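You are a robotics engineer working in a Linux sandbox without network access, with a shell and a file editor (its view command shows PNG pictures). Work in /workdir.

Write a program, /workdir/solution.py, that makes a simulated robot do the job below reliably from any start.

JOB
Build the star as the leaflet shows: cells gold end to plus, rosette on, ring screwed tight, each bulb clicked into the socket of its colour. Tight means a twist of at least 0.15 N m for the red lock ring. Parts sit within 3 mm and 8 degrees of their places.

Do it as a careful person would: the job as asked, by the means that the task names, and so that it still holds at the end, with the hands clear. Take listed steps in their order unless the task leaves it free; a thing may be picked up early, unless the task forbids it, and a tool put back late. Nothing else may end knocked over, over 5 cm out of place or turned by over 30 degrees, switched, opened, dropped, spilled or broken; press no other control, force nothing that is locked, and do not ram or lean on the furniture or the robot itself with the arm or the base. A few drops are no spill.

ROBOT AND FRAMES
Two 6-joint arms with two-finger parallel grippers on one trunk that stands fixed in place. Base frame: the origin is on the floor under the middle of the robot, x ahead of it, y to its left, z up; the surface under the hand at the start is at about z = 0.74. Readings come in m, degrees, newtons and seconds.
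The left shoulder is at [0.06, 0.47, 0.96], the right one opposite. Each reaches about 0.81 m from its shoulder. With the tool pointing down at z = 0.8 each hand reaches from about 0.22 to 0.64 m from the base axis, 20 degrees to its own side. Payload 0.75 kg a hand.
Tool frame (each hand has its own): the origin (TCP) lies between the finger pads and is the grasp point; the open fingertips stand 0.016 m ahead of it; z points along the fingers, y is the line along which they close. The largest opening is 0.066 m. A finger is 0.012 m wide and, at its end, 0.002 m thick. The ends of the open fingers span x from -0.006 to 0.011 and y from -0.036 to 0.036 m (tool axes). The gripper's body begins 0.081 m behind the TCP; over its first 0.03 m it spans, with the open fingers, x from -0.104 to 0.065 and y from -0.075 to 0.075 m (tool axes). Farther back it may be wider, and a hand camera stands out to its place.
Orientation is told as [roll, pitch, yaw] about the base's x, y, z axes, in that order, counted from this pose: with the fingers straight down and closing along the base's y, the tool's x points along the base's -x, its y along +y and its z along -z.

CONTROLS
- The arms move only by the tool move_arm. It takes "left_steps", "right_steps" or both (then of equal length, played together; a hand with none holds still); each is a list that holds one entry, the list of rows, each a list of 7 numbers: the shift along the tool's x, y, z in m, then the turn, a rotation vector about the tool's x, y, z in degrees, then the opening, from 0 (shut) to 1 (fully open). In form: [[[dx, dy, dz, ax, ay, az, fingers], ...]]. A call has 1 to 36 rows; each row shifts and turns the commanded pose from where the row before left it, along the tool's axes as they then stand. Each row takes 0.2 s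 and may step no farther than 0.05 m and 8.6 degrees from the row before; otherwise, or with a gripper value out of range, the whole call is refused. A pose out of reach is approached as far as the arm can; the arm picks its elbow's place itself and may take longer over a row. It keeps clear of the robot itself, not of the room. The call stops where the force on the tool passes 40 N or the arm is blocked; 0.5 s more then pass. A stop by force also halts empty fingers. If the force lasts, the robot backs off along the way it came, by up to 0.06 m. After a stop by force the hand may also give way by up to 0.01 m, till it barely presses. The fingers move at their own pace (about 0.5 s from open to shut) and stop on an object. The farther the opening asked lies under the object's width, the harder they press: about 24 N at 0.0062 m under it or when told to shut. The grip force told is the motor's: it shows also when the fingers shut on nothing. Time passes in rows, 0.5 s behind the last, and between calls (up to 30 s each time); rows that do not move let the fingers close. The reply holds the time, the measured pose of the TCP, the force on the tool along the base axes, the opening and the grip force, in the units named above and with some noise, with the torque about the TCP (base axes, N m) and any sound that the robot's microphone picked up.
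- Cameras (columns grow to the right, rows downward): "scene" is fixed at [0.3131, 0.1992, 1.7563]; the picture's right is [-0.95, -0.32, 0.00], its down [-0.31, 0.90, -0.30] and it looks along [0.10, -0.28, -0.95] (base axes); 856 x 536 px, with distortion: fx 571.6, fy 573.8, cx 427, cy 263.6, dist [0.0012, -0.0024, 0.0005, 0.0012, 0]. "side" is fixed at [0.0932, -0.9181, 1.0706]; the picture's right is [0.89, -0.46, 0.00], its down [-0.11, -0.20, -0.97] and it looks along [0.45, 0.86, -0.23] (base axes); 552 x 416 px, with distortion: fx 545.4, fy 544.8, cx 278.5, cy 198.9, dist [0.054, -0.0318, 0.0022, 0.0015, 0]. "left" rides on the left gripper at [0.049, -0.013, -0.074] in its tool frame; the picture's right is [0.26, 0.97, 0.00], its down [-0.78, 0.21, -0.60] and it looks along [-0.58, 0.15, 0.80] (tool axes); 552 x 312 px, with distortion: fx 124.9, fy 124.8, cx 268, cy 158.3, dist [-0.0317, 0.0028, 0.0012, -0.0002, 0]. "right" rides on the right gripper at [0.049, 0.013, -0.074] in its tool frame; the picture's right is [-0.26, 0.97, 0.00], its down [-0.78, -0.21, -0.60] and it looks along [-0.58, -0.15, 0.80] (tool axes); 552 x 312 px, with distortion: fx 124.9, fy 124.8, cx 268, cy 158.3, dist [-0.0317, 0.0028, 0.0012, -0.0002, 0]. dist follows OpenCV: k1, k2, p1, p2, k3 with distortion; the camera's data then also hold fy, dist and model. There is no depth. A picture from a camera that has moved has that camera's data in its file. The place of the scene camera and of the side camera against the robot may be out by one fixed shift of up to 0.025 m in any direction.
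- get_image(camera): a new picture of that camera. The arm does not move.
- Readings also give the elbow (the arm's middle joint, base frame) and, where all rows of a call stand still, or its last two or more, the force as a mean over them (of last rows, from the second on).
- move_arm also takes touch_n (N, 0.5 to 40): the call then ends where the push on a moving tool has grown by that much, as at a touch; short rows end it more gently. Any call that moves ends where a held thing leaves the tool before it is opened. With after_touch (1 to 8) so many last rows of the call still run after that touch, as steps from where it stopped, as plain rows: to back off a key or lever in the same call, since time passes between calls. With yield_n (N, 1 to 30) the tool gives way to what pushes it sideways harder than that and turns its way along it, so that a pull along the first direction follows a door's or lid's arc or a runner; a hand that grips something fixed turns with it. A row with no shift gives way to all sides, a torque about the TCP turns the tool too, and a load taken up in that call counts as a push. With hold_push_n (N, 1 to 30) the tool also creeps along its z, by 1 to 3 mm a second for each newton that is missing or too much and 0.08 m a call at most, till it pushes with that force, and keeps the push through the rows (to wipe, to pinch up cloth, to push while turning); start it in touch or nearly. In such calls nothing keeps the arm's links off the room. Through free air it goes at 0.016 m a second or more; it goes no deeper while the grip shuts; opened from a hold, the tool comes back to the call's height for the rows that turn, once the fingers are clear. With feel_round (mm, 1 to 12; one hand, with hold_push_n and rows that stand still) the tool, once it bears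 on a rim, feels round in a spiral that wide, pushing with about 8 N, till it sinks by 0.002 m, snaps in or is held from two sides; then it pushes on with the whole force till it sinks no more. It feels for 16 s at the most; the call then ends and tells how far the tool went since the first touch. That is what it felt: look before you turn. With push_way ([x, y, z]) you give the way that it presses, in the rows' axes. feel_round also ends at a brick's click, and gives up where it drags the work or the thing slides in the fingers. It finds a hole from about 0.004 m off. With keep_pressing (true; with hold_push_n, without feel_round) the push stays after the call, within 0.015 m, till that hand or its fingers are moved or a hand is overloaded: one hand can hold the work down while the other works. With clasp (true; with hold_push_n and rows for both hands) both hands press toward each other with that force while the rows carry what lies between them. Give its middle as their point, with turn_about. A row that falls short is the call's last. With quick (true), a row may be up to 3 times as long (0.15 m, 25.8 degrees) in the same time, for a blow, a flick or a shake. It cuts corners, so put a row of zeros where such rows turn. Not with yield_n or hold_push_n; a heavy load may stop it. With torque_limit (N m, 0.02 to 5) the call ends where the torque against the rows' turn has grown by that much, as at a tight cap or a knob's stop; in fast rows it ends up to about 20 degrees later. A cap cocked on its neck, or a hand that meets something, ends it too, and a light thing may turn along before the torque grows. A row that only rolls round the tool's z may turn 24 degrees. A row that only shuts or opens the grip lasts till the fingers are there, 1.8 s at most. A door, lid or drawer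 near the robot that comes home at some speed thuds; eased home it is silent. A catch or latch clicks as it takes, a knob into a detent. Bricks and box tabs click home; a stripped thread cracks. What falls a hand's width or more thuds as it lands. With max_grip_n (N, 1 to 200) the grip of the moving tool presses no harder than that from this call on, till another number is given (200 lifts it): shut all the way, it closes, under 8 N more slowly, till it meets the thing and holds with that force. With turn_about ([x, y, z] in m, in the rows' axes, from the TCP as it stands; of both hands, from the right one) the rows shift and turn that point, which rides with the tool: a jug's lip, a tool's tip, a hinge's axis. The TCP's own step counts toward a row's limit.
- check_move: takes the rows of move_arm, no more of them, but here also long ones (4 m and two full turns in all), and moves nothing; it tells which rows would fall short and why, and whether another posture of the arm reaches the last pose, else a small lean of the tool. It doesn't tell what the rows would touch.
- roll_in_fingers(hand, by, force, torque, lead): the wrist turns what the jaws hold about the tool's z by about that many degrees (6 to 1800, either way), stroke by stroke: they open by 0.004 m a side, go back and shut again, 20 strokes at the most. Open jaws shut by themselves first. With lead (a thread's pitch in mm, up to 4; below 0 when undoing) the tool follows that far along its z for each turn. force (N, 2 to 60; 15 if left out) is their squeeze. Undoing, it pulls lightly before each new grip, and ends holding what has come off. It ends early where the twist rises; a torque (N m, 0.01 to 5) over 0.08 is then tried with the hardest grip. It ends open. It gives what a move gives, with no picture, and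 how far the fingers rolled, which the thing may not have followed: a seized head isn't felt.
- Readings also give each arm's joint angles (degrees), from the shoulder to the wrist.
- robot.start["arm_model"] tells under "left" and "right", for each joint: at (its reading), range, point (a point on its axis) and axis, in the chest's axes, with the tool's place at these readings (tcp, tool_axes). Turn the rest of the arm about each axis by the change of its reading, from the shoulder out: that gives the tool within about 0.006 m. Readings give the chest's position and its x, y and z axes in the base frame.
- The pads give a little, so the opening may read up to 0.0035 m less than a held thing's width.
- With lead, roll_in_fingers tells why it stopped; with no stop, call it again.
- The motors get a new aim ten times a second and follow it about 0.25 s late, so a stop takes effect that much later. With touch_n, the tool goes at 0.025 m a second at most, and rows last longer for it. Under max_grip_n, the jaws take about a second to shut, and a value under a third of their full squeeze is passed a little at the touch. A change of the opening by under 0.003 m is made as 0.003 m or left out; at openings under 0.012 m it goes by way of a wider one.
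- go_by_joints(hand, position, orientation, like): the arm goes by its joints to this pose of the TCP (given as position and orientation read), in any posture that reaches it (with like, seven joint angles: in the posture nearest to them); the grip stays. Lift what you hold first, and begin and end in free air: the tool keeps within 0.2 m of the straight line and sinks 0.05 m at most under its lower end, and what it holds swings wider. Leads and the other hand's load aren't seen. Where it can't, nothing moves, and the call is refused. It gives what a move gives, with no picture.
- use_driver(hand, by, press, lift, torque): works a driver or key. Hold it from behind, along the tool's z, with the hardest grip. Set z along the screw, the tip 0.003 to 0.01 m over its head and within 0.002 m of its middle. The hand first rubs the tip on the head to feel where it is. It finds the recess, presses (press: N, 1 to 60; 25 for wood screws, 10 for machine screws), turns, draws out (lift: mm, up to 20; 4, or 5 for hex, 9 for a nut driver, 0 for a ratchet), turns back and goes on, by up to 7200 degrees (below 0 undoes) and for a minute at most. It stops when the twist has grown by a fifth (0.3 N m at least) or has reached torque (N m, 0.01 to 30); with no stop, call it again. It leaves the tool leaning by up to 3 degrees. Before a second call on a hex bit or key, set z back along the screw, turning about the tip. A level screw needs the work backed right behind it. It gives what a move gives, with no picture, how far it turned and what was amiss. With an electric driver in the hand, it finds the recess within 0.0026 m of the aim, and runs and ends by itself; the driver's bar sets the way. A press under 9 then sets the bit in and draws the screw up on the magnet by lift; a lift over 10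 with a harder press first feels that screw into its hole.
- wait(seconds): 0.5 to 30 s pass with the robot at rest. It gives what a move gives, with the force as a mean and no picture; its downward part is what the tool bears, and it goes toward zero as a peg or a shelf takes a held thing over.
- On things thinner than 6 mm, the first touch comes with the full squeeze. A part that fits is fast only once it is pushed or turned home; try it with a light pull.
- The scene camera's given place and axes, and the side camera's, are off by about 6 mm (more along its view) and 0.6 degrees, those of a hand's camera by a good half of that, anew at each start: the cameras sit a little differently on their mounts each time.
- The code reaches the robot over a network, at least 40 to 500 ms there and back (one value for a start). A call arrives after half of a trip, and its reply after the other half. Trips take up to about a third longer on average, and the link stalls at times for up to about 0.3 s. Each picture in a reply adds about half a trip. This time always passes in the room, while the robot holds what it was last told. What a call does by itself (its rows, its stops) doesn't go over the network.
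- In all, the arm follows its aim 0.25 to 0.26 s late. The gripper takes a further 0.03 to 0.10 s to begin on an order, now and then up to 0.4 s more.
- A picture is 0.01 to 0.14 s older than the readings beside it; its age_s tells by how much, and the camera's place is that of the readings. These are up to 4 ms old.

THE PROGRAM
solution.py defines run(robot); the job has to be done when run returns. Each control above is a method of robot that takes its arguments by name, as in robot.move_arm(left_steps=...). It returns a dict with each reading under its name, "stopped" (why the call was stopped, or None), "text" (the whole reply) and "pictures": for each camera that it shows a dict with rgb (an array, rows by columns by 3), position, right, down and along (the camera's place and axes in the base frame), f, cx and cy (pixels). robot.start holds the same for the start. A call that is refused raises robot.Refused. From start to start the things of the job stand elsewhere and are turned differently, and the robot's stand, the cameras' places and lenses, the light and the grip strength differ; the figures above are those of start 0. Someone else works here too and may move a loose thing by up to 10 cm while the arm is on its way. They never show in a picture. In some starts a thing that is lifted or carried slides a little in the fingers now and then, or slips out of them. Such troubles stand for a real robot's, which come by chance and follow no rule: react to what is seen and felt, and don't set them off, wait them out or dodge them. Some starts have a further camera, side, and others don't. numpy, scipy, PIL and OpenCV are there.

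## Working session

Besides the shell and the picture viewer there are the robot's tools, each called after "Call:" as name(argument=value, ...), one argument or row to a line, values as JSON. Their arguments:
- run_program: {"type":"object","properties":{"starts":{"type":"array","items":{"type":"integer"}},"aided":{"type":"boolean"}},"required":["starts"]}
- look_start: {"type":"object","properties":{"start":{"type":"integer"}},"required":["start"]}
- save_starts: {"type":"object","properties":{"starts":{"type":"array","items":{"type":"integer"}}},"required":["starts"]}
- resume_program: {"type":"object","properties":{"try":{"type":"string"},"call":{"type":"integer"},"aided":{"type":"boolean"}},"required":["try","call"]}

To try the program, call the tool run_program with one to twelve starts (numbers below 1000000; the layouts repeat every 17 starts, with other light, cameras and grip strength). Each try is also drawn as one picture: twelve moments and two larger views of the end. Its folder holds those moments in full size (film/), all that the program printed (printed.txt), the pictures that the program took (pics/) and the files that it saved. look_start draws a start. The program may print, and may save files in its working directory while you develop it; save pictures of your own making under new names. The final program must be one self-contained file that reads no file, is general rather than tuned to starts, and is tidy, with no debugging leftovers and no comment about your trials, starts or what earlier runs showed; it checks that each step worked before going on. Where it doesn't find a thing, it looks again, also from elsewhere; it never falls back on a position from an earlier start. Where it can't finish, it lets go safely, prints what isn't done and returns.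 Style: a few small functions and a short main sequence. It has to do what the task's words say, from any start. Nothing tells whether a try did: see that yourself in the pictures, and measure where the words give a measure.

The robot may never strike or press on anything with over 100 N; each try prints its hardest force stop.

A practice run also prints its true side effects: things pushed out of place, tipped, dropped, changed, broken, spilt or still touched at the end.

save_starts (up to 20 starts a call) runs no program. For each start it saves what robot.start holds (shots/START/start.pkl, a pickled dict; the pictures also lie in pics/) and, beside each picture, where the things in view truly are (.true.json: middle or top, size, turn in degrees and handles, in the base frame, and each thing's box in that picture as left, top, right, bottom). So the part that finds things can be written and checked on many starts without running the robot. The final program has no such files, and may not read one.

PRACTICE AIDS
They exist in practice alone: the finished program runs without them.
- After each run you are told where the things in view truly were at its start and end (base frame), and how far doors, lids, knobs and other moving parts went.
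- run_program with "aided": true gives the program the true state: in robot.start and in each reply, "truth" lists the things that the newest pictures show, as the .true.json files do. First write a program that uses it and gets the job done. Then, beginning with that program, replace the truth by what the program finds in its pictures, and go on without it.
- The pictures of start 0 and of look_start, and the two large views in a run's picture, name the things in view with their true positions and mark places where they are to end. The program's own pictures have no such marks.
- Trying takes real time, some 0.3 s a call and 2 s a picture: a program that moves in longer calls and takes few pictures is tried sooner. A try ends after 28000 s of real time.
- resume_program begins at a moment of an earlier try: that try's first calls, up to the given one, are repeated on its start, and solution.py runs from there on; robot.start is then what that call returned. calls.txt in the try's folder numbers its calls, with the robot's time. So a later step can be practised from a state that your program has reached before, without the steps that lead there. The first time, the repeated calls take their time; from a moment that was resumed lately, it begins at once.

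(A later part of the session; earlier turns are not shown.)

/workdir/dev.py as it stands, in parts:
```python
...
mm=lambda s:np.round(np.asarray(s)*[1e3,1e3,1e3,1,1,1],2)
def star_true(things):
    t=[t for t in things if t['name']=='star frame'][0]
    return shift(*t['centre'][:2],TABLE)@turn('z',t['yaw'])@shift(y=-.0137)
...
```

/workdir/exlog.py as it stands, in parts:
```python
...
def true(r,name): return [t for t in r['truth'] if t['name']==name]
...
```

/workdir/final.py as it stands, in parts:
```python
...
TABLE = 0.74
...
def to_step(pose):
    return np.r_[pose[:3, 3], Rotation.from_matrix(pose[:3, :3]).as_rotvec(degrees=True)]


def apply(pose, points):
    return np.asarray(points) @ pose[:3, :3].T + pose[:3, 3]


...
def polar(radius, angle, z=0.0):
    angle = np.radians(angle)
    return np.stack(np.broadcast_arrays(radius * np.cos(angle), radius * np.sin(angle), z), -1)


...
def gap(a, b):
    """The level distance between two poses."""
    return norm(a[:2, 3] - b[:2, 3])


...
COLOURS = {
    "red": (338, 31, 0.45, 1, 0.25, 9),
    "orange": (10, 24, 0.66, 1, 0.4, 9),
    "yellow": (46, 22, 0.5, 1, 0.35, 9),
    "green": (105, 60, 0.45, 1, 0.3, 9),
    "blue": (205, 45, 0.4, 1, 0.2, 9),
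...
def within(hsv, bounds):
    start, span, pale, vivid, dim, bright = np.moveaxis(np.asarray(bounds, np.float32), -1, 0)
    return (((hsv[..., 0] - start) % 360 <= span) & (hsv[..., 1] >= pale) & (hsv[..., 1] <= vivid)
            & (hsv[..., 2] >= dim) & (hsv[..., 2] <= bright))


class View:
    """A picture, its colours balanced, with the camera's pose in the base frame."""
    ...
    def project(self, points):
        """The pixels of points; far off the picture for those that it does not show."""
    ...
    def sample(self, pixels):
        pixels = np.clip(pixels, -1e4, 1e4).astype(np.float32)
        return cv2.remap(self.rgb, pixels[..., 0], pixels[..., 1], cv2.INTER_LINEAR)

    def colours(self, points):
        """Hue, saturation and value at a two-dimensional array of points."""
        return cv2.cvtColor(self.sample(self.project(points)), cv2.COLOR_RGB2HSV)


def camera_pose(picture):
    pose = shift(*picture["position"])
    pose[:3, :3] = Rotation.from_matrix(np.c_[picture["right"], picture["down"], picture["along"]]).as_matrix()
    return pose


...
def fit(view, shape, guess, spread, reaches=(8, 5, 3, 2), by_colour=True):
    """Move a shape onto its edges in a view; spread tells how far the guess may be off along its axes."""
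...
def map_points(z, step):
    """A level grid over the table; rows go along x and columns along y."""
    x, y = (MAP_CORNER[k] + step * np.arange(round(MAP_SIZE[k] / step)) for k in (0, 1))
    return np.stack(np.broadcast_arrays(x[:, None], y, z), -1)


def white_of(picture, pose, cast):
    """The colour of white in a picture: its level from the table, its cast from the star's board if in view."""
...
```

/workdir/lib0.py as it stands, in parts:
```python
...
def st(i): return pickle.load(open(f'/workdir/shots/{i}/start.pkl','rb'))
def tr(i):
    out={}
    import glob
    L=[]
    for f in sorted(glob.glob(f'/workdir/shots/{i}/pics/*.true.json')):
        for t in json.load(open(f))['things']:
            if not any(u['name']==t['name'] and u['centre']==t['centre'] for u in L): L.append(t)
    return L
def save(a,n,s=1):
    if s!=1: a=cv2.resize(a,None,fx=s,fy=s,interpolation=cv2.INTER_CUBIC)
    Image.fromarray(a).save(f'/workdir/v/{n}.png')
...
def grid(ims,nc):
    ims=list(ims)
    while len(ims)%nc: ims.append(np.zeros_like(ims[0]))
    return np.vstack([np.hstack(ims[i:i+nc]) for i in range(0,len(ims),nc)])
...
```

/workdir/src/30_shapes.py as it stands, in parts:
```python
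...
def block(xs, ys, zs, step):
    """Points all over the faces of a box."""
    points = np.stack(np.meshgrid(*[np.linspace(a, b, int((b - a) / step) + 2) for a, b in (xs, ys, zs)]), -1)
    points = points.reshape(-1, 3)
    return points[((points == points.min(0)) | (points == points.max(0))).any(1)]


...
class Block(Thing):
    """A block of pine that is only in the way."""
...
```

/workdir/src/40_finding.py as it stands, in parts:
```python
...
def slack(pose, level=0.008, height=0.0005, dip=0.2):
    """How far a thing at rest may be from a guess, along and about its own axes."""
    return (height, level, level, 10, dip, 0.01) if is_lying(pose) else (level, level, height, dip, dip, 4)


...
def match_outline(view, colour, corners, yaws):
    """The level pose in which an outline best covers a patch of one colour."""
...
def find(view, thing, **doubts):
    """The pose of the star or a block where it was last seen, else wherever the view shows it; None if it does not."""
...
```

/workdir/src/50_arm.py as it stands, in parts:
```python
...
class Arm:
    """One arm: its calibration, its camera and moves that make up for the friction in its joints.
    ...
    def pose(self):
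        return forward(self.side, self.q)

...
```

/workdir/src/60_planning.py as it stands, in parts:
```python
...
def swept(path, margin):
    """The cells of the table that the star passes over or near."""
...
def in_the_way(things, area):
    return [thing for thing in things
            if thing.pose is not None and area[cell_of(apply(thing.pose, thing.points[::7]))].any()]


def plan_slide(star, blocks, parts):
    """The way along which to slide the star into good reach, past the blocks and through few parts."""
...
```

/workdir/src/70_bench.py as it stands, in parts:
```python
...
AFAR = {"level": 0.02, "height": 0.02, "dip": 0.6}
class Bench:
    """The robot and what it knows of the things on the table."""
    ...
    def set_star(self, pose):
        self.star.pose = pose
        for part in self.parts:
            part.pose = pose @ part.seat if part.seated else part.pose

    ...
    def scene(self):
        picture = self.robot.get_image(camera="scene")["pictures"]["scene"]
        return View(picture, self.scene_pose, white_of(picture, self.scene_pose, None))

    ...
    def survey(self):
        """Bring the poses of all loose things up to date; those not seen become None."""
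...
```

View /workdir/v/a.png

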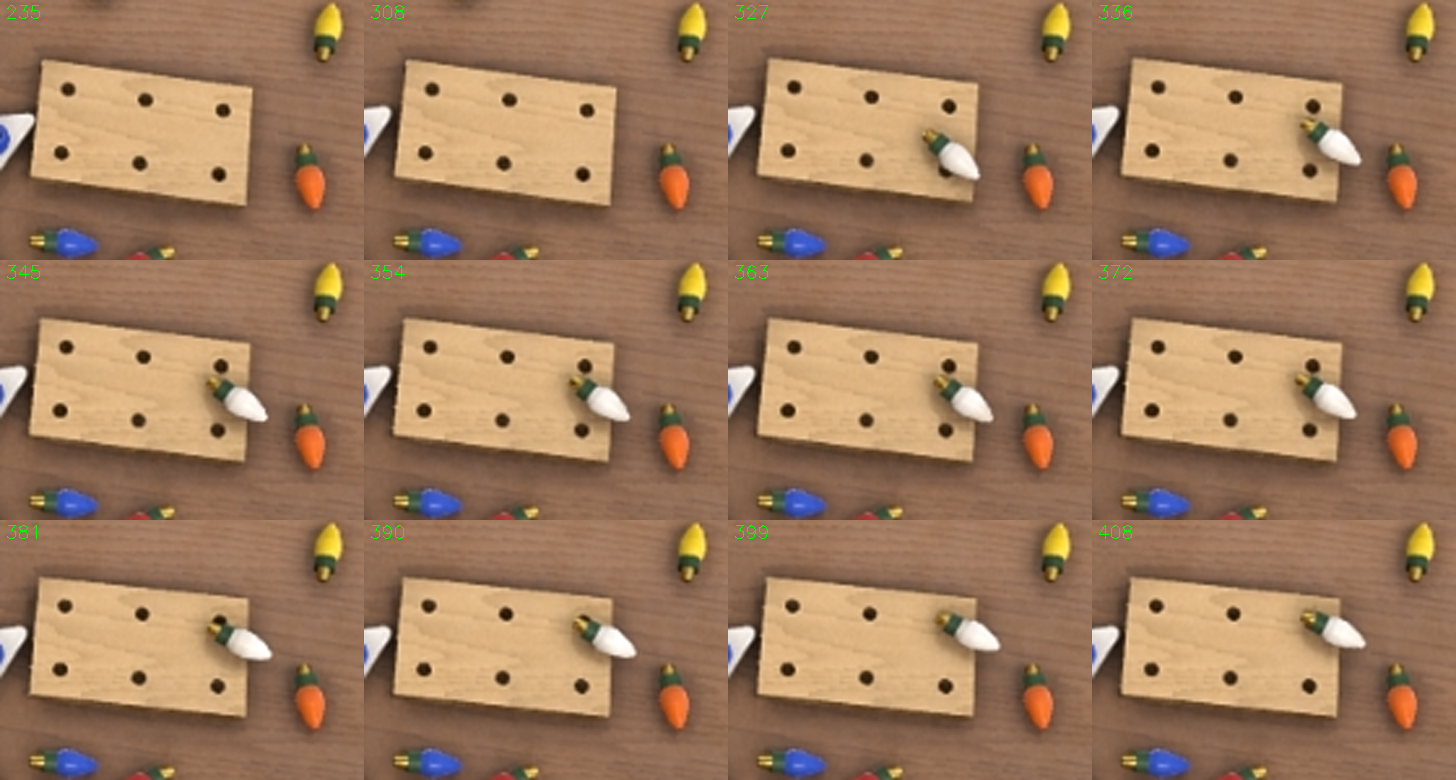

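View /workdir/v/b.png

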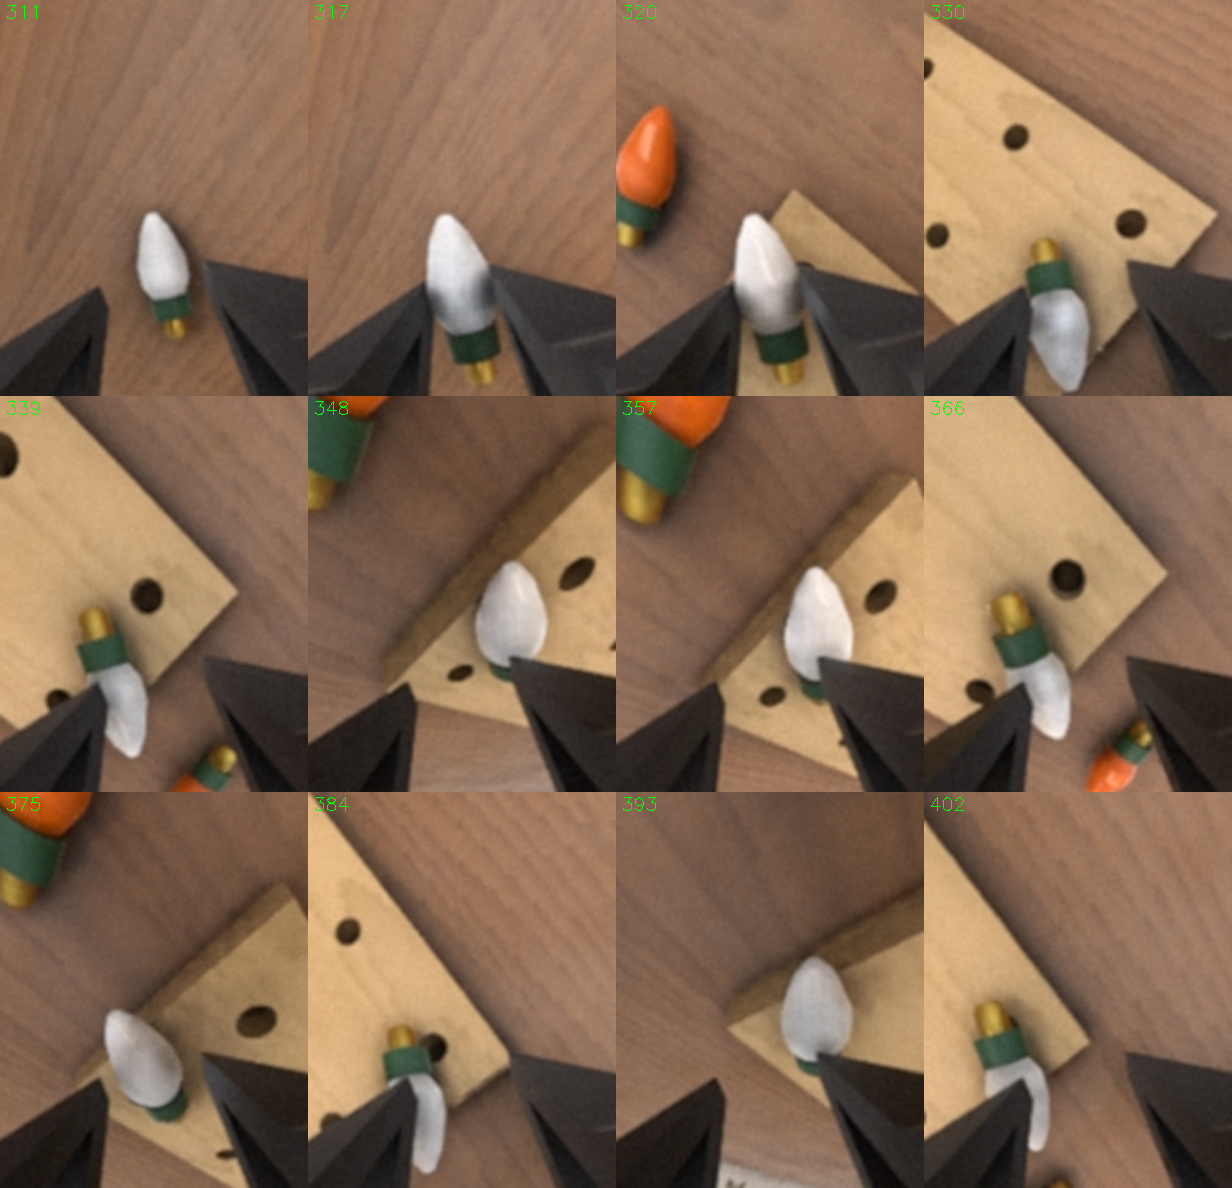

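```bash
cd /workdir && cat > t.py <<'EOF'
from dev import *
import json
from PIL import Image
D='runs/043_start110/pics/'
def pic(n):
    p=json.load(open(D+n+'.json'));p['rgb']=np.array(Image.open(D+n+'.png').convert('RGB'));return p
ims=[]
B=Block("bulb holder", 0.19, 0.11, 0.018)
for n in ['042','067','088','138','235','308','327','408']:
    p=pic(n+'_scene');P=camera_pose(p);v=View(p,P,white_of(p,P,None))
    g=match_outline(v,'pine',B.corners,range(0,180,6));f=fit(v,B.shape,g,slack(g))
    B.pose=find(v,B)
    h=v.colours(apply(g,block((-.08,.08),(-.04,.04),(.018,.018),.004))[None])[0]
    print(n,mm(to_step(g))[[0,1,5]],round(f.share,2),B.pose is not None and mm(to_step(B.pose))[[0,1,5]],np.percentile(h,[10,50,90],0).T.round(2).tolist(),white_of(p,P,None))
EOF
python3 t.py
```

```text
042 [ 514. -176.   90.] 1.0 [ 514.09 -174.95   89.89] [[32.84, 33.59, 34.21], [0.35, 0.36, 0.39], [0.87, 0.92, 0.94]] [240.16 233.03 224.06]
067 [ 514. -176.   90.] 1.0 [ 514.06 -174.95   89.87] [[32.95, 33.66, 34.26], [0.35, 0.36, 0.38], [0.87, 0.92, 0.94]] [240.31 233.04 224.14]
088 [ 514. -176.   90.] 1.0 [ 514.12 -174.95   89.88] [[32.97, 33.65, 34.27], [0.35, 0.36, 0.39], [0.87, 0.92, 0.94]] [240.6  233.4  224.53]
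138 [ 510. -180.   90.] 1.0 [ 510.69 -180.66   91.74] [[33.07, 33.82, 34.44], [0.33, 0.35, 0.37], [0.87, 0.92, 0.94]] [240.78 231.69 220.2 ]
235 [ 510. -180.   90.] 0.98 [ 510.84 -181.21   91.64] [[34.29, 35.09, 35.82], [0.31, 0.33, 0.35], [0.86, 0.92, 0.94]] [240.38 226.76 212.39]
308 [ 510. -180.   90.] 1.0 [ 510.83 -181.22   91.65] [[34.5, 35.34, 36.0], [0.31, 0.33, 0.35], [0.86, 0.92, 0.94]] [240.51 226.77 213.09]
327 [ 514. -180.   90.] 0.94 [ 513.59 -179.54   92.19] [[34.38, 35.23, 36.12], [0.31, 0.33, 0.36], [0.66, 0.9, 0.94]] [240.74 227.13 213.11]
408 [ 514. -180.   90.] 0.92 [ 515.99 -178.25   93.44] [[34.15, 35.04, 35.84], [0.31, 0.33, 0.36], [0.69, 0.91, 0.94]] [240.68 227.16 212.77]
```

```bash
cd /workdir && cat > t.py <<'EOF'
from dev import *
import json
from PIL import Image
D='runs/043_start110/pics/'
def pic(n):
    p=json.load(open(D+n+'.json'));p['rgb']=np.array(Image.open(D+n+'.png').convert('RGB'));return p
class R: start=dict(st(0));Refused=KeyError
b=Bench(R);p=pic('041_scene');P=camera_pose(p);v=View(p,P,white_of(p,P,None))
s=find(v,b.star,**AFAR);T=star_true([dict(name='star frame',centre=[.636,.11],yaw=11)]);print(mm(to_step(s)),mm(to_step(T)))
b.scene_pose=T@inv(s)@P;b.set_star(T)
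Arm.park=lambda s:None
for n in ['042','067','088','138','235','308','327','408']:
    p=pic(n+'_scene');b.scene=lambda:View(p,b.scene_pose,white_of(p,b.scene_pose,None))
    b.survey()
    print(n,[(k.name,k.pose is not None and mm(to_step(k.pose))[[0,1,2,5]].round()) for k in b.blocks+[b.star,b.bulbs[0]]])
    v=b.scene();B=b.blocks[0];g=match_outline(v,'pine',B.corners,range(0,180,6));f=fit(v,B.shape,g,slack(g));print('   ',mm(to_step(g)),f.share,white_of(p,b.scene_pose,None))
    if n=='042':
        loose=b.parts;path=plan_slide(b.star,b.blocks,loose);print('slide',mm(to_step(path[-1])),[k.name for k in in_the_way(b.blocks+loose,swept(path,.008))])
EOF
python3 t.py
```

```text
[646.59 122.59 735.35   0.35   0.22  10.58] [638.61  96.55 740.     0.     0.    11.  ]
042 [('bulb holder', array([ 510., -203.,  740.,   90.])), ('cell rest', array([466., 341., 740.,  90.])), ('star frame', array([638.,  97., 740.,  11.])), ('white bulb', array([ 657., -165.,  752.,  -29.]))]
    [ 510. -204.  740.    0.    0.   90.] 1.0 [240.35 233.2  224.18]
slide [405.    25.   740.36   0.     0.     9.12] ['second cell', 'orange bulb']
067 [('bulb holder', array([ 510., -203.,  740.,   90.])), ('cell rest', array([466., 341., 740.,  90.])), ('star frame', array([638.,  97., 740.,  11.])), ('white bulb', array([ 657., -165.,  752.,  -29.]))]
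    [ 510. -204.  740.    0.    0.   90.] 1.0 [240.41 233.18 224.23]
088 [('bulb holder', array([ 510., -203.,  740.,   90.])), ('cell rest', array([466., 341., 740.,  90.])), ('star frame', array([638.,  97., 740.,  11.])), ('white bulb', array([ 657., -165.,  752.,  -29.]))]
    [ 510. -204.  740.    0.    0.   90.] 1.0 [240.68 233.48 224.52]
138 [('bulb holder', array([ 507., -208.,  740.,   92.])), ('cell rest', array([466., 341., 740.,  90.])), ('star frame', array([405.,  11., 740.,   4.])), ('white bulb', array([ 657., -165.,  752.,  -30.]))]
    [ 506. -208.  740.    0.    0.   90.] 1.0 [241.1  232.01 220.56]
235 [('bulb holder', array([ 507., -209.,  741.,   92.])), ('cell rest', array([466., 341., 740.,  90.])), ('star frame', array([406.,  11., 740.,   3.])), ('white bulb', array([ 657., -165.,  752.,  -29.]))]
    [ 506. -208.  740.    0.    0.   90.] 1.0 [240.59 227.13 212.92]
308 [('bulb holder', array([ 507., -209.,  741.,   92.])), ('cell rest', array([466., 341., 740.,  90.])), ('star frame', array([405.,  13., 740.,   7.])), ('white bulb', array([ 657., -165.,  752.,  -29.]))]
    [ 506. -208.  740.    0.    0.   90.] 1.0 [240.68 226.94 212.98]
327 [('bulb holder', array([ 509., -207.,  741.,   93.])), ('cell rest', array([466., 341., 740.,  90.])), ('star frame', array([405.,  13., 740.,   7.])), ('white bulb', array([ 493., -282.,  770.,  -88.]))]
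    [ 770. -636.  740.    0.    0.   90.] 0.5 [240.89 227.31 212.9 ]
408 [('bulb holder', array([ 512., -206.,  741.,   94.])), ('cell rest', array([466., 341., 740.,  90.])), ('star frame', array([405.,  13., 740.,   7.])), ('white bulb', array([ 538., -294.,  771.,  -77.]))]
    [ 770. -640.  740.    0.    0.   90.] 0.5 [240.86 227.29 213.09]
```

```bash
cd /workdir && cat ev2.py; ls shots | sort -n | tr '\n' ' '; python3 - <<'EOF'
import json,glob
print(json.dumps(json.load(open(glob.glob('/workdir/shots/0/pics/*scene.true.json')[0])))[:900])
EOF
```

```text
from ev import *
import dev
G=dev.__dict__
H=pickle.load(open('held.pkl','rb'));VS=[view(h[1]) for h in H]
OPT=dict(thr=.025,pw=1.,tang=1.,gam=1.,dv=1.)
_fe=G['find_edges']
def blind_edges(view,shape,pose,reach):
    edges = shape(apply(inv(pose), view.pose[:3, 3]))
    points, tangents = (np.concatenate([edge[k] for edge in edges]) for k in (2, 3))
    pixels = view.project(apply(pose, points))
    along = view.project(apply(pose, points + 1e-5 * tangents / norm(tangents, axis=1)[:, None])) - pixels
    along/=(norm(along, axis=1)[:, None] + 1e-12)
    normals = along[:, ::-1] * [-1, 1]
    steps = np.arange(-reach - 2, reach + 2.1, 0.5)
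    rgb = sum(view.sample((pixels+k*OPT['tang']*along)[:, None] + steps[:, None] * normals[:, None]) for k in(-1,0,1))/3
    rgb=rgb**OPT['gam']
    d=rgb[:, 2:] - rgb[:, :-2];d=d-(1-OPT['dv'])*d.mean(2,keepdims=True)
    slope = np.pad(norm(d, axis=2), ((0, 0), (1, 1)));middle=slope[:, 4:-4]
    peak = (middle >= slope[:, 3:-5]) & (middle >= slope[:, 5:-3]) & (middle > OPT['thr'])
    score = peak * middle**OPT['pw'] * np.exp(-(steps[4:-4] / reach)**2)
    near = score.argmax(1)[:, None] + np.arange(2, 7)
    weight = np.take_along_axis(slope, near, 1)
    weight = weight - 0.5 * weight.min(1, keepdims=True) + 1e-9
    offset = (weight * steps[near]).sum(1) / weight.sum(1)
    return points, normals, pixels + offset[:, None] * normals, score.max(1) > 0
def blind(on):
    G['find_edges']=blind_edges if on else _fe
    import ev;ev.find_edges=G['find_edges']
def bulb(p,col):
    foot,br,col0,cr,col1,*g=p;tip=g[-1]
    glass=list(zip([col1,-.0075,-.0035,.001,.0055,.01,.015,.02,.0245,tip],g[:-1]+[.001]))
    b=make_bulb(col);b.bands=[('brass',[(foot,br-.0005),(foot+.002,br),(col0,br)]),('dark green',[(col0,cr),(col1,cr)]),(col,glass)];b.profile=np.concatenate([x for _,x in b.bands]);return b.shape
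P0=[-.033,.0052,-.0216,.0085,-.0108,.0083,.0102,.0113,.0115,.0112,.01,.0084,.0063,.0037,.027]
def score(poses,name=''):
    e=np.array([angle_between(p[:3,2],UP)-h[3]['tilt'] for p,h in zip(poses,H)]);hov=np.array([h[1]['by']=='line_up' for h in H])
    print(name,'lying mean %.1f rms %.1f max %.1f | hover mean %.1f rms %.1f max %.1f'%tuple(f(x) for x in(e[~hov],e[hov]) for f in(np.mean,lambda x:np.sqrt((x**2).mean()),lambda x:np.abs(x).max())),flush=True);return e
SP=(.003,.003,.003,8,8,.01)
def refit(p,reaches=(5,4,3,2,2)): return [fit(V, bulb(p,h[2].split()[0]),h[4],SP,reaches).pose for V,h in zip(VS,H)]
0 1 2 3 4 5 6 7 8 9 10 11 12 13 14 15 16 17 18 19 20 21 22 23 24 25 26 27 28 29 30 31 32 33 {"time_s": 0.0, "things": [{"name": "star frame", "centre": [0.594, -0.065, 0.771], "size": [0.301, 0.286, 0.063], "yaw": 179.0, "tilt": 0, "foot_top_z": [0.74, 0.803], "box": [249, 183, 409, 315]}, {"name": "gold rosette", "centre": [0.713, 0.17, 0.746], "size": [0.122, 0.122, 0.013], "yaw": 95.0, "tilt": 0, "foot_top_z": [0.74, 0.753], "box": [180, 316, 251, 386]}, {"name": "green bulb", "centre": [0.405, -0.199, 0.751], "size": [0.023, 0.023, 0.06], "yaw": 11.0, "tilt": 95, "foot_top_z": [0.734, 0.769], "box": [439, 200, 455, 230]}, {"name": "white bulb", "centre": [0.593, -0.486, 0.751], "size": [0.023, 0.023, 0.06], "yaw": 21.0, "tilt": 95, "foot_top_z": [0.734, 0.769], "box": [396, 52, 408, 79]}, {"name": "red bulb", "centre": [0.423, -0.294, 0.751], "size": [0.023, 0.023, 0.06], "yaw": -116.0, "tilt": 95, "foot_top_z": [0.734, 0.769], "box": [443, 158, 463, 183]}, {"name": "orange
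```

Call:
save_starts(
  starts=[200,201,202,203,204,205,206,207,208,209,210,211,212,213,214,215,216,217,218,219],
)

```text
shots/200: start.pkl, pics/000_scene.true.json, pics/000_right.true.json, pics/000_left.true.json, pics/000_side.true.json
shots/201: start.pkl, pics/000_scene.true.json, pics/000_right.true.json, pics/000_left.true.json, pics/000_side.true.json
shots/202: start.pkl, pics/000_scene.true.json, pics/000_right.true.json, pics/000_left.true.json, pics/000_side.true.json
shots/203: start.pkl, pics/000_scene.true.json, pics/000_right.true.json, pics/000_left.true.json, pics/000_side.true.json
shots/204: start.pkl, pics/000_scene.true.json, pics/000_right.true.json, pics/000_left.true.json, pics/000_side.true.json
shots/205: start.pkl, pics/000_scene.true.json, pics/000_right.true.json, pics/000_left.true.json, pics/000_side.true.json
shots/206: start.pkl, pics/000_scene.true.json, pics/000_right.true.json, pics/000_left.true.json, pics/000_side.true.json
shots/207: start.pkl, pics/000_scene.true.json, pics/000_right.true.json, pics/000_left.true.json, pics/000_side.true.json
shots/208: start.pkl, pics/000_scene.true.json, pics/000_right.true.json, pics/000_left.true.json, pics/000_side.true.json
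shots/209: start.pkl, pics/000_scene.true.json, pics/000_right.true.json, pics/000_left.true.json, pics/000_side.true.json
shots/210: start.pkl, pics/000_scene.true.json, pics/000_right.true.json, pics/000_left.true.json, pics/000_side.true.json
shots/211: start.pkl, pics/000_scene.true.json, pics/000_right.true.json, pics/000_left.true.json, pics/000_side.true.json
shots/212: start.pkl, pics/000_scene.true.json, pics/000_right.true.json, pics/000_left.true.json, pics/000_side.true.json
shots/213: start.pkl, pics/000_scene.true.json, pics/000_right.true.json, pics/000_left.true.json, pics/000_side.true.json
shots/214: start.pkl, pics/000_scene.true.json, pics/000_right.true.json, pics/000_left.true.json, pics/000_side.true.json
shots/215: start.pkl, pics/000_scene.true.json, pics/000_right.true.json, pics/000_left.true.json, pics/000_side.true.json
shots/216: start.pkl, pics/000_scene.true.json, pics/000_right.true.json, pics/000_left.true.json, pics/000_side.true.json
shots/217: start.pkl, pics/000_scene.true.json, pics/000_right.true.json, pics/000_left.true.json, pics/000_side.true.json
shots/218: start.pkl, pics/000_scene.true.json, pics/000_right.true.json, pics/000_left.true.json, pics/000_side.true.json
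shots/219: start.pkl, pics/000_scene.true.json, pics/000_right.true.json, pics/000_left.true.json, pics/000_side.true.json
```

Call:
save_starts(
  starts=[220,221,222,223,224,225,226,227,228,229,230,231,232,233,234,235,236,237,238,239],
)

```text
shots/220: start.pkl, pics/000_scene.true.json, pics/000_right.true.json, pics/000_left.true.json, pics/000_side.true.json
shots/221: start.pkl, pics/000_scene.true.json, pics/000_right.true.json, pics/000_left.true.json, pics/000_side.true.json
shots/222: start.pkl, pics/000_scene.true.json, pics/000_right.true.json, pics/000_left.true.json, pics/000_side.true.json
shots/223: start.pkl, pics/000_scene.true.json, pics/000_right.true.json, pics/000_left.true.json, pics/000_side.true.json
shots/224: start.pkl, pics/000_scene.true.json, pics/000_right.true.json, pics/000_left.true.json, pics/000_side.true.json
shots/225: start.pkl, pics/000_scene.true.json, pics/000_right.true.json, pics/000_left.true.json, pics/000_side.true.json
shots/226: start.pkl, pics/000_scene.true.json, pics/000_right.true.json, pics/000_left.true.json, pics/000_side.true.json
shots/227: start.pkl, pics/000_scene.true.json, pics/000_right.true.json, pics/000_left.true.json, pics/000_side.true.json
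shots/228: start.pkl, pics/000_scene.true.json, pics/000_right.true.json, pics/000_left.true.json, pics/000_side.true.json
shots/229: start.pkl, pics/000_scene.true.json, pics/000_right.true.json, pics/000_left.true.json, pics/000_side.true.json
shots/230: start.pkl, pics/000_scene.true.json, pics/000_right.true.json, pics/000_left.true.json, pics/000_side.true.json
shots/231: start.pkl, pics/000_scene.true.json, pics/000_right.true.json, pics/000_left.true.json, pics/000_side.true.json
shots/232: start.pkl, pics/000_scene.true.json, pics/000_right.true.json, pics/000_left.true.json, pics/000_side.true.json
shots/233: start.pkl, pics/000_scene.true.json, pics/000_right.true.json, pics/000_left.true.json, pics/000_side.true.json
shots/234: start.pkl, pics/000_scene.true.json, pics/000_right.true.json, pics/000_left.true.json, pics/000_side.true.json
shots/235: start.pkl, pics/000_scene.true.json, pics/000_right.true.json, pics/000_left.true.json, pics/000_side.true.json
shots/236: start.pkl, pics/000_scene.true.json, pics/000_right.true.json, pics/000_left.true.json, pics/000_side.true.json
shots/237: start.pkl, pics/000_scene.true.json, pics/000_right.true.json, pics/000_left.true.json, pics/000_side.true.json
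shots/238: start.pkl, pics/000_scene.true.json, pics/000_right.true.json, pics/000_left.true.json, pics/000_side.true.json
shots/239: start.pkl, pics/000_scene.true.json, pics/000_right.true.json, pics/000_left.true.json, pics/000_side.true.json
```

Call:
save_starts(
  starts=[240,241,242,243,244,245,246,247,248,249,250,251,252,253,254,255,256,257,258,259],
)

```text
shots/240: start.pkl, pics/000_scene.true.json, pics/000_right.true.json, pics/000_left.true.json, pics/000_side.true.json
shots/241: start.pkl, pics/000_scene.true.json, pics/000_right.true.json, pics/000_left.true.json, pics/000_side.true.json
shots/242: start.pkl, pics/000_scene.true.json, pics/000_right.true.json, pics/000_left.true.json, pics/000_side.true.json
shots/243: start.pkl, pics/000_scene.true.json, pics/000_right.true.json, pics/000_left.true.json, pics/000_side.true.json
shots/244: start.pkl, pics/000_scene.true.json, pics/000_right.true.json, pics/000_left.true.json, pics/000_side.true.json
shots/245: start.pkl, pics/000_scene.true.json, pics/000_right.true.json, pics/000_left.true.json, pics/000_side.true.json
shots/246: start.pkl, pics/000_scene.true.json, pics/000_right.true.json, pics/000_left.true.json, pics/000_side.true.json
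shots/247: start.pkl, pics/000_scene.true.json, pics/000_right.true.json, pics/000_left.true.json, pics/000_side.true.json
shots/248: start.pkl, pics/000_scene.true.json, pics/000_right.true.json, pics/000_left.true.json, pics/000_side.true.json
shots/249: start.pkl, pics/000_scene.true.json, pics/000_right.true.json, pics/000_left.true.json, pics/000_side.true.json
shots/250: start.pkl, pics/000_scene.true.json, pics/000_right.true.json, pics/000_left.true.json, pics/000_side.true.json
shots/251: start.pkl, pics/000_scene.true.json, pics/000_right.true.json, pics/000_left.true.json, pics/000_side.true.json
shots/252: start.pkl, pics/000_scene.true.json, pics/000_right.true.json, pics/000_left.true.json, pics/000_side.true.json
shots/253: start.pkl, pics/000_scene.true.json, pics/000_right.true.json, pics/000_left.true.json, pics/000_side.true.json
shots/254: start.pkl, pics/000_scene.true.json, pics/000_right.true.json, pics/000_left.true.json, pics/000_side.true.json
shots/255: start.pkl, pics/000_scene.true.json, pics/000_right.true.json, pics/000_left.true.json, pics/000_side.true.json
shots/256: start.pkl, pics/000_scene.true.json, pics/000_right.true.json, pics/000_left.true.json, pics/000_side.true.json
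shots/257: start.pkl, pics/000_scene.true.json, pics/000_right.true.json, pics/000_left.true.json, pics/000_side.true.json
shots/258: start.pkl, pics/000_scene.true.json, pics/000_right.true.json, pics/000_left.true.json, pics/000_side.true.json
shots/259: start.pkl, pics/000_scene.true.json, pics/000_right.true.json, pics/000_left.true.json, pics/000_side.true.json
```

Call:
save_starts(
  starts=[260,261,262,263,264,265,266,267,268,269,270,271,272,273,274,275,276,277,278,279],
)

```text
shots/260: start.pkl, pics/000_scene.true.json, pics/000_right.true.json, pics/000_left.true.json, pics/000_side.true.json
shots/261: start.pkl, pics/000_scene.true.json, pics/000_right.true.json, pics/000_left.true.json, pics/000_side.true.json
shots/262: start.pkl, pics/000_scene.true.json, pics/000_right.true.json, pics/000_left.true.json, pics/000_side.true.json
shots/263: start.pkl, pics/000_scene.true.json, pics/000_right.true.json, pics/000_left.true.json, pics/000_side.true.json
shots/264: start.pkl, pics/000_scene.true.json, pics/000_right.true.json, pics/000_left.true.json, pics/000_side.true.json
shots/265: start.pkl, pics/000_scene.true.json, pics/000_right.true.json, pics/000_left.true.json, pics/000_side.true.json
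shots/266: start.pkl, pics/000_scene.true.json, pics/000_right.true.json, pics/000_left.true.json, pics/000_side.true.json
shots/267: start.pkl, pics/000_scene.true.json, pics/000_right.true.json, pics/000_left.true.json, pics/000_side.true.json
shots/268: start.pkl, pics/000_scene.true.json, pics/000_right.true.json, pics/000_left.true.json, pics/000_side.true.json
shots/269: start.pkl, pics/000_scene.true.json, pics/000_right.true.json, pics/000_left.true.json, pics/000_side.true.json
shots/270: start.pkl, pics/000_scene.true.json, pics/000_right.true.json, pics/000_left.true.json, pics/000_side.true.json
shots/271: start.pkl, pics/000_scene.true.json, pics/000_right.true.json, pics/000_left.true.json, pics/000_side.true.json
shots/272: start.pkl, pics/000_scene.true.json, pics/000_right.true.json, pics/000_left.true.json, pics/000_side.true.json
shots/273: start.pkl, pics/000_scene.true.json, pics/000_right.true.json, pics/000_left.true.json, pics/000_side.true.json
shots/274: start.pkl, pics/000_scene.true.json, pics/000_right.true.json, pics/000_left.true.json, pics/000_side.true.json
shots/275: start.pkl, pics/000_scene.true.json, pics/000_right.true.json, pics/000_left.true.json, pics/000_side.true.json
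shots/276: start.pkl, pics/000_scene.true.json, pics/000_right.true.json, pics/000_left.true.json, pics/000_side.true.json
shots/277: start.pkl, pics/000_scene.true.json, pics/000_right.true.json, pics/000_left.true.json, pics/000_side.true.json
shots/278: start.pkl, pics/000_scene.true.json, pics/000_right.true.json, pics/000_left.true.json, pics/000_side.true.json
shots/279: start.pkl, pics/000_scene.true.json, pics/000_right.true.json, pics/000_left.true.json, pics/000_side.true.json
```

Call:
save_starts(
  starts=[280,281,282,283,284,285,286,287,288,289,290,291,292,293,294,295,296,297,298,299],
)

```text
shots/280: start.pkl, pics/000_scene.true.json, pics/000_right.true.json, pics/000_left.true.json, pics/000_side.true.json
shots/281: start.pkl, pics/000_scene.true.json, pics/000_right.true.json, pics/000_left.true.json, pics/000_side.true.json
shots/282: start.pkl, pics/000_scene.true.json, pics/000_right.true.json, pics/000_left.true.json, pics/000_side.true.json
shots/283: start.pkl, pics/000_scene.true.json, pics/000_right.true.json, pics/000_left.true.json, pics/000_side.true.json
shots/284: start.pkl, pics/000_scene.true.json, pics/000_right.true.json, pics/000_left.true.json, pics/000_side.true.json
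shots/285: start.pkl, pics/000_scene.true.json, pics/000_right.true.json, pics/000_left.true.json, pics/000_side.true.json
shots/286: start.pkl, pics/000_scene.true.json, pics/000_right.true.json, pics/000_left.true.json, pics/000_side.true.json
shots/287: start.pkl, pics/000_scene.true.json, pics/000_right.true.json, pics/000_left.true.json, pics/000_side.true.json
shots/288: start.pkl, pics/000_scene.true.json, pics/000_right.true.json, pics/000_left.true.json, pics/000_side.true.json
shots/289: start.pkl, pics/000_scene.true.json, pics/000_right.true.json, pics/000_left.true.json, pics/000_side.true.json
shots/290: start.pkl, pics/000_scene.true.json, pics/000_right.true.json, pics/000_left.true.json, pics/000_side.true.json
shots/291: start.pkl, pics/000_scene.true.json, pics/000_right.true.json, pics/000_left.true.json, pics/000_side.true.json
shots/292: start.pkl, pics/000_scene.true.json, pics/000_right.true.json, pics/000_left.true.json, pics/000_side.true.json
shots/293: start.pkl, pics/000_scene.true.json, pics/000_right.true.json, pics/000_left.true.json, pics/000_side.true.json
shots/294: start.pkl, pics/000_scene.true.json, pics/000_right.true.json, pics/000_left.true.json, pics/000_side.true.json
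shots/295: start.pkl, pics/000_scene.true.json, pics/000_right.true.json, pics/000_left.true.json, pics/000_side.true.json
shots/296: start.pkl, pics/000_scene.true.json, pics/000_right.true.json, pics/000_left.true.json, pics/000_side.true.json
shots/297: start.pkl, pics/000_scene.true.json, pics/000_right.true.json, pics/000_left.true.json, pics/000_side.true.json
shots/298: start.pkl, pics/000_scene.true.json, pics/000_right.true.json, pics/000_left.true.json, pics/000_side.true.json
shots/299: start.pkl, pics/000_scene.true.json, pics/000_right.true.json, pics/000_left.true.json, pics/000_side.true.json
```

```bash
cd /workdir && cat > ev3.py <<'EOF'
"""ev3.py a b: survey on start pictures vs truth"""
import sys,time
from dev import *
import dev
Arm.park=lambda s:None
def one(i):
    S=st(i);T=tr(i)
    class R: start=S;Refused=KeyError
    b=Bench(R);p=S['pictures']['scene'];P=camera_pose(p);v=View(p,P,white_of(p,P,None));out=[]
    true=star_true(T);f=fit(v,star_shape,true,(.02,.02,.02,.6,.6,4),(16,12,8,5,3,2));g=find(v,b.star,**AFAR)
    if g is None or gap(g,f.pose)>.005: out.append(f'STAR {g is not None} share {f.share:.2f}')
    b.scene_pose=true@inv(f.pose)@P if f.share>.25 else P;b.set_star(true)
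    b.scene=lambda:View(p,b.scene_pose,white_of(p,b.scene_pose,None));v=b.scene();b.overview=lambda:v
    b.survey()
    for t in T:
        n=t['name'];c=np.array(t['centre'])
        cand=[k for k in b.blocks+b.parts if (k.name in n or n=='penlight cell' and k in b.cells)]
        if not cand: continue
        d=min((norm(k.pose[:2,3]-c[:2]) for k in cand if k.pose is not None),default=None)
        if d is None or d>.012:
            r=max(t['size'][:2])/2+.004 if 'bulb' not in n or 'holder' in n else .03
            pts=c+polar(np.linspace(.2,1,4)[:,None]*r,np.arange(0,360,20));h=v.colours(pts)
            dark=((h[...,2]<.36)&(h[...,1]<.3)).mean()
            wrong=[k for k in cand if k.pose is not None and min(norm(k.pose[:2,3]-u['centre'][:2]) for u in T if u['name']==n)>.012]
            if dark<.08 or wrong: out.append(f"{n} dark {dark:.2f} "+(f"WRONG {wrong[0].pose[:2,3]} for {c[:2]}" if wrong else 'missed'))
    names={t['name'] for t in T}
    for k in b.blocks+b.parts:
        if k.pose is not None and not any(k.name in n or n=='penlight cell' and k in b.cells for n in names): out.append(f'{k.name} unlisted at {k.pose[:2,3]}')
    return out
if __name__=='__main__':
    for i in eval(sys.argv[1]):
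        o=one(i)
        if o: print(i,'; '.join(o),flush=True)
EOF
export OMP_NUM_THREADS=1 OPENBLAS_NUM_THREADS=1; time (python3 ev3.py "range(200,250)" > a.txt & python3 ev3.py "range(250,300)" > b.txt; wait); cat a.txt b.txt
```

```text
Still running in the background as job /tmp/bash_jobs.1000/959b106ded1e (pid 9905).
```

```bash
cd /workdir && cat a.txt b.txt; top -bn1 | head -12
```

```text
202 bulb holder unlisted at [ 0.56 -0.25]
203 cell rest unlisted at [0.47 0.29]
204 penlight cell dark 0.64 WRONG [0.38 0.25] for [0.39 0.21]
219 cell rest dark 0.85 WRONG [ 0.58 -0.31] for [0.44 0.21]
225 orange bulb dark 0.00 missed
229 bulb holder dark 0.54 WRONG [ 0.75 -0.64] for [ 0.51 -0.2 ]
230 white bulb dark 0.96 WRONG [0.73 0.04] for [0.35 0.  ]
234 cell rest dark 0.76 WRONG [ 0.5  -0.24] for [0.47 0.24]
239 bulb holder dark 0.74 WRONG [ 0.77 -0.64] for [ 0.51 -0.2 ]
242 cell rest dark 0.56 WRONG [ 0.73 -0.68] for [0.47 0.28]
246 bulb holder dark 0.24 WRONG [ 0.76 -0.64] for [ 0.51 -0.2 ]
254 cell rest dark 0.65 WRONG [ 0.78 -0.64] for [0.47 0.29]
257 bulb holder unlisted at [ 0.51 -0.35]
267 bulb holder unlisted at [ 0.51 -0.4 ]
273 bulb holder dark 0.50 WRONG [ 0.78 -0.64] for [ 0.51 -0.2 ]
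277 cell rest dark 0.72 WRONG [ 0.77 -0.59] for [0.47 0.34]; bulb holder dark 0.24 WRONG [ 0.78 -0.64] for [ 0.51 -0.2 ]
281 bulb holder dark 0.25 WRONG [ 0.77 -0.64] for [ 0.51 -0.2 ]
285 bulb holder unlisted at [ 0.51 -0.3 ]
291 penlight cell dark 0.53 WRONG [0.3  0.15] for [0.5  0.15]; cell rest dark 0.64 WRONG [ 0.53 -0.29] for [0.47 0.16]
293 cell rest dark 0.50 WRONG [ 0.79 -0.69] for [0.47 0.28]
294 cell rest dark 0.96 WRONG [ 0.53 -0.14] for [0.47 0.34]
295 cell rest dark 0.65 WRONG [ 0.53 -0.41] for [0.47 0.19]
297 cell rest unlisted at [0.47 0.34]
top - 06:43:08 up 11:10,  0 users,  load average: 2.97, 2.60, 1.47
Tasks: 84 total, 3 running, 81 sleep, 0 d-sleep, 0 stopped, 0 zombie
%Cpu(s):100.0 us,  0.0 sy,  0.0 ni,  0.0 id,  0.0 wa,  0.0 hi,  0.0 si,  0.0 st 
MiB Mem :   3984.7 total,   2878.4 free,    772.9 used,    572.2 buff/cache     
MiB Swap:      0.0 total,      0.0 free,      0.0 used.   3211.8 avail Mem 

  PID USER      PR  NI    VIRT    RES    SHR S  %CPU  %MEM     TIME+ COMMAND
 9909 agent     20   0  655236 264828  58396 R 102.9   6.5   9:49.45 python3.13
 9910 agent     20   0  670492 277940  58236 R  98.0   6.8   9:45.94 python3.13
    1 root      10 -10   66244  13904  10072 S   0.0   0.3   3:09.99 process_a+
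    2 root      20   0       0      0      0 S   0.0   0.0   0:00.01 kthreadd
    3 root      20   0       0      0      0 S   0.0   0.0   0:00.00 pool_work+
```

```bash
cd /workdir && sleep 45; cat a.txt b.txt | tail -4; cat > t.py <<'EOF'
from dev import *
ims=[]
for i in [225,229,242,246,254,273,277,293,211,212,213,214]:
    S=st(i);T=tr(i);p=S['pictures']['scene'];P=camera_pose(p);v=View(p,P,white_of(p,P,None));true=star_true(T)
    f=fit(v,star_shape,true,(.02,.02,.02,.6,.6,4),(16,12,8,5,3,2));P=true@inv(f.pose)@P;v=View(p,P,white_of(p,P,None))
    im=np.clip(v.sample(v.project(map_points(TABLE,.003)))*230,0,255).astype(np.uint8)
    for y in(-.54,.54): im[::4,int((y+.72)/.003)]=(0,255,0)
    im=np.ascontiguousarray(im[::-1,::-1]);cv2.putText(im,f'{i} L{i%17}',(5,18),0,.6,(0,255,0),1);ims.append(im)
save(grid(ims,3),'a')
EOF
python3 t.py
```

```text
293 cell rest dark 0.50 WRONG [ 0.79 -0.69] for [0.47 0.28]
294 cell rest dark 0.96 WRONG [ 0.53 -0.14] for [0.47 0.34]
295 cell rest dark 0.65 WRONG [ 0.53 -0.41] for [0.47 0.19]
297 cell rest unlisted at [0.47 0.34]
```

View /workdir/v/a.png

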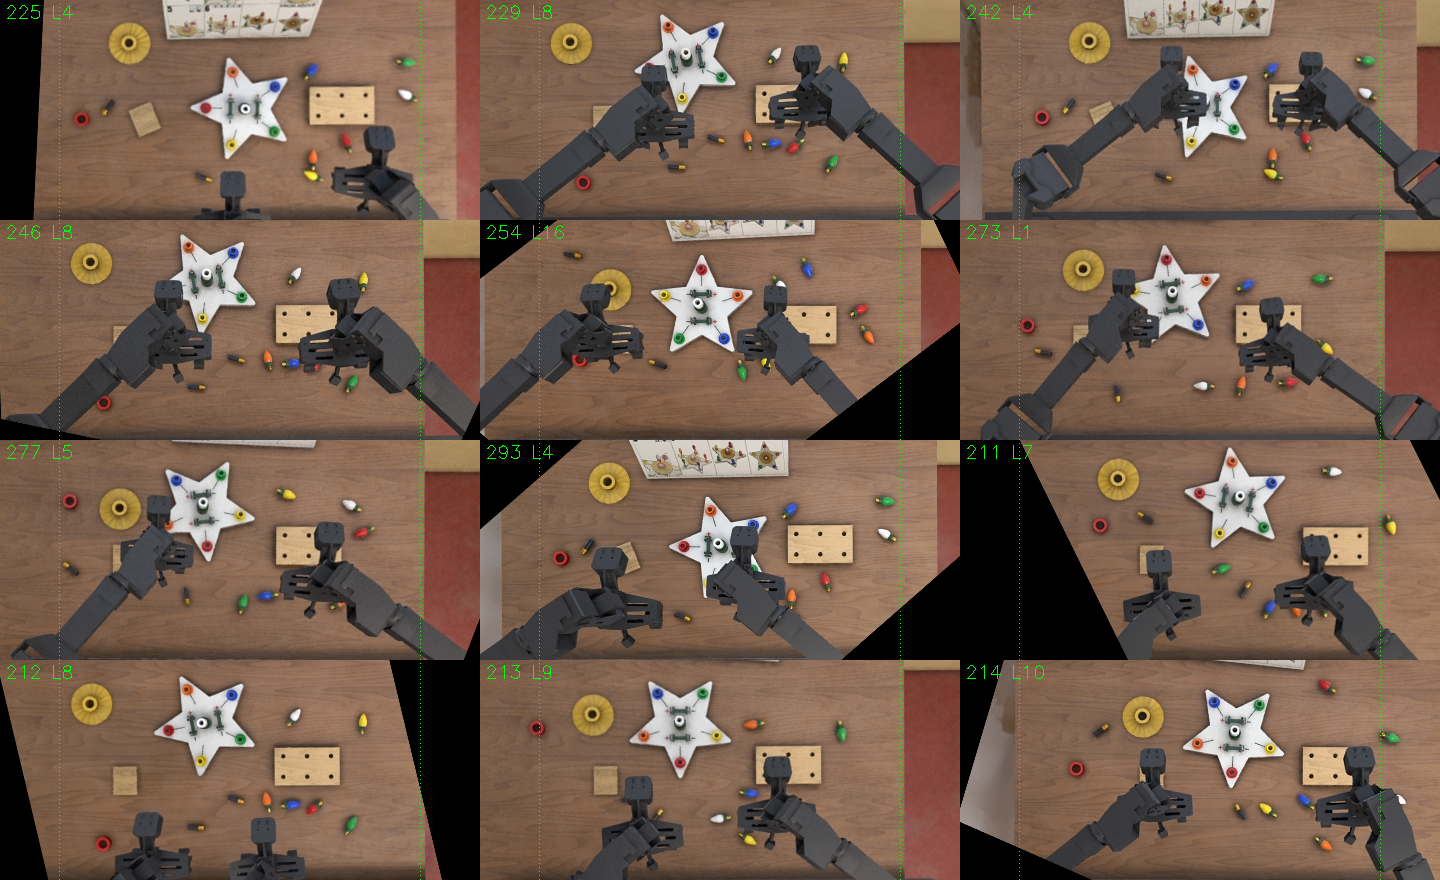

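```bash
cd /workdir && cat > t.py <<'EOF'
from dev import *
V={}
def sv(i):
    S=st(i);T=tr(i);p=S['pictures']['scene'];P=camera_pose(p);v=View(p,P,white_of(p,P,None));true=star_true(T)
    f=fit(v,star_shape,true,(.02,.02,.02,.6,.6,4),(16,12,8,5,3,2));P=true@inv(f.pose)@P if f.share>.25 else P;return View(p,P,white_of(p,P,None)),T
if __name__=='__main__':
    rows=[];orow=[]
    for i in range(200,300):
        v,T=sv(i);h=v.colours(map_points(TABLE,.004)[8:-10,46:-46]).reshape(-1,3)
        w=h[within(h,(350,50,.2,.7,.3,.75))];hh=(w[:,0]+20)%360-20
        rows.append(np.r_[np.percentile(hh,[2,50,98]),np.percentile(w[:,1],[2,50,98]),np.percentile(w[:,2],[2,50,98])])
        t=[t for t in T if t['name']=='orange bulb']
        if t:
            c=v.colours(np.array(t[0]['centre'])+polar(np.array([[.002],[.004],[.006]]),np.arange(0,360,45))).reshape(-1,3);m=np.median(c,0)
            if m[2]>.4: orow.append(np.r_[i,m,within(c,COLOURS['orange']).mean()])
    rows=np.array(rows);print(rows.min(0));print(np.median(rows,0));print(rows.max(0))
    o=np.array(orow);print(o[np.argsort(o[:,2])][:10]);print(o.min(0),o.max(0))
    v,T=sv(246);print('floor',v.colours(np.array([[[.4,-.65,.74],[.5,-.6,.74],[.3,-.7,.74],[.78,-.65,.74]]])))
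    v,T=sv(214);print('floor',v.colours(np.array([[[.4,.68,.74],[.5,.7,.74],[.3,.7,.74]]])))
EOF
python3 t.py; cp t.py sv.py
```

```text
[19.05 22.51 25.49  0.27  0.36  0.42  0.39  0.58  0.66]
[20.73 23.75 27.79  0.32  0.39  0.46  0.41  0.58  0.7 ]
[21.83 24.6  32.55  0.34  0.41  0.49  0.43  0.59  0.73]
[[220.    19.24   0.45   0.41   0.  ]
 [289.    25.63   0.56   0.72   0.29]
 [272.    26.45   0.56   0.7    0.33]
 [274.    24.21   0.59   0.74   0.29]
 [255.    24.05   0.6    0.9    0.25]
 [204.    27.3    0.6    0.52   0.33]
 [214.    21.18   0.61   0.87   0.38]
 [265.    23.25   0.61   0.81   0.33]
 [223.    23.72   0.61   0.81   0.38]
 [238.    25.57   0.62   0.51   0.29]]
[200.    18.51   0.45   0.41   0.  ] [299.    27.3    0.95   1.04   1.  ]
floor [[[ 9.26  0.56  0.58]
  [ 9.47  0.57  0.56]
  [ 8.53  0.5   0.6 ]
  [37.14  0.45  0.75]]]
floor [[[19.24  0.15  0.64]
  [ 0.    0.    0.  ]
  [ 0.    0.    0.  ]]]
```

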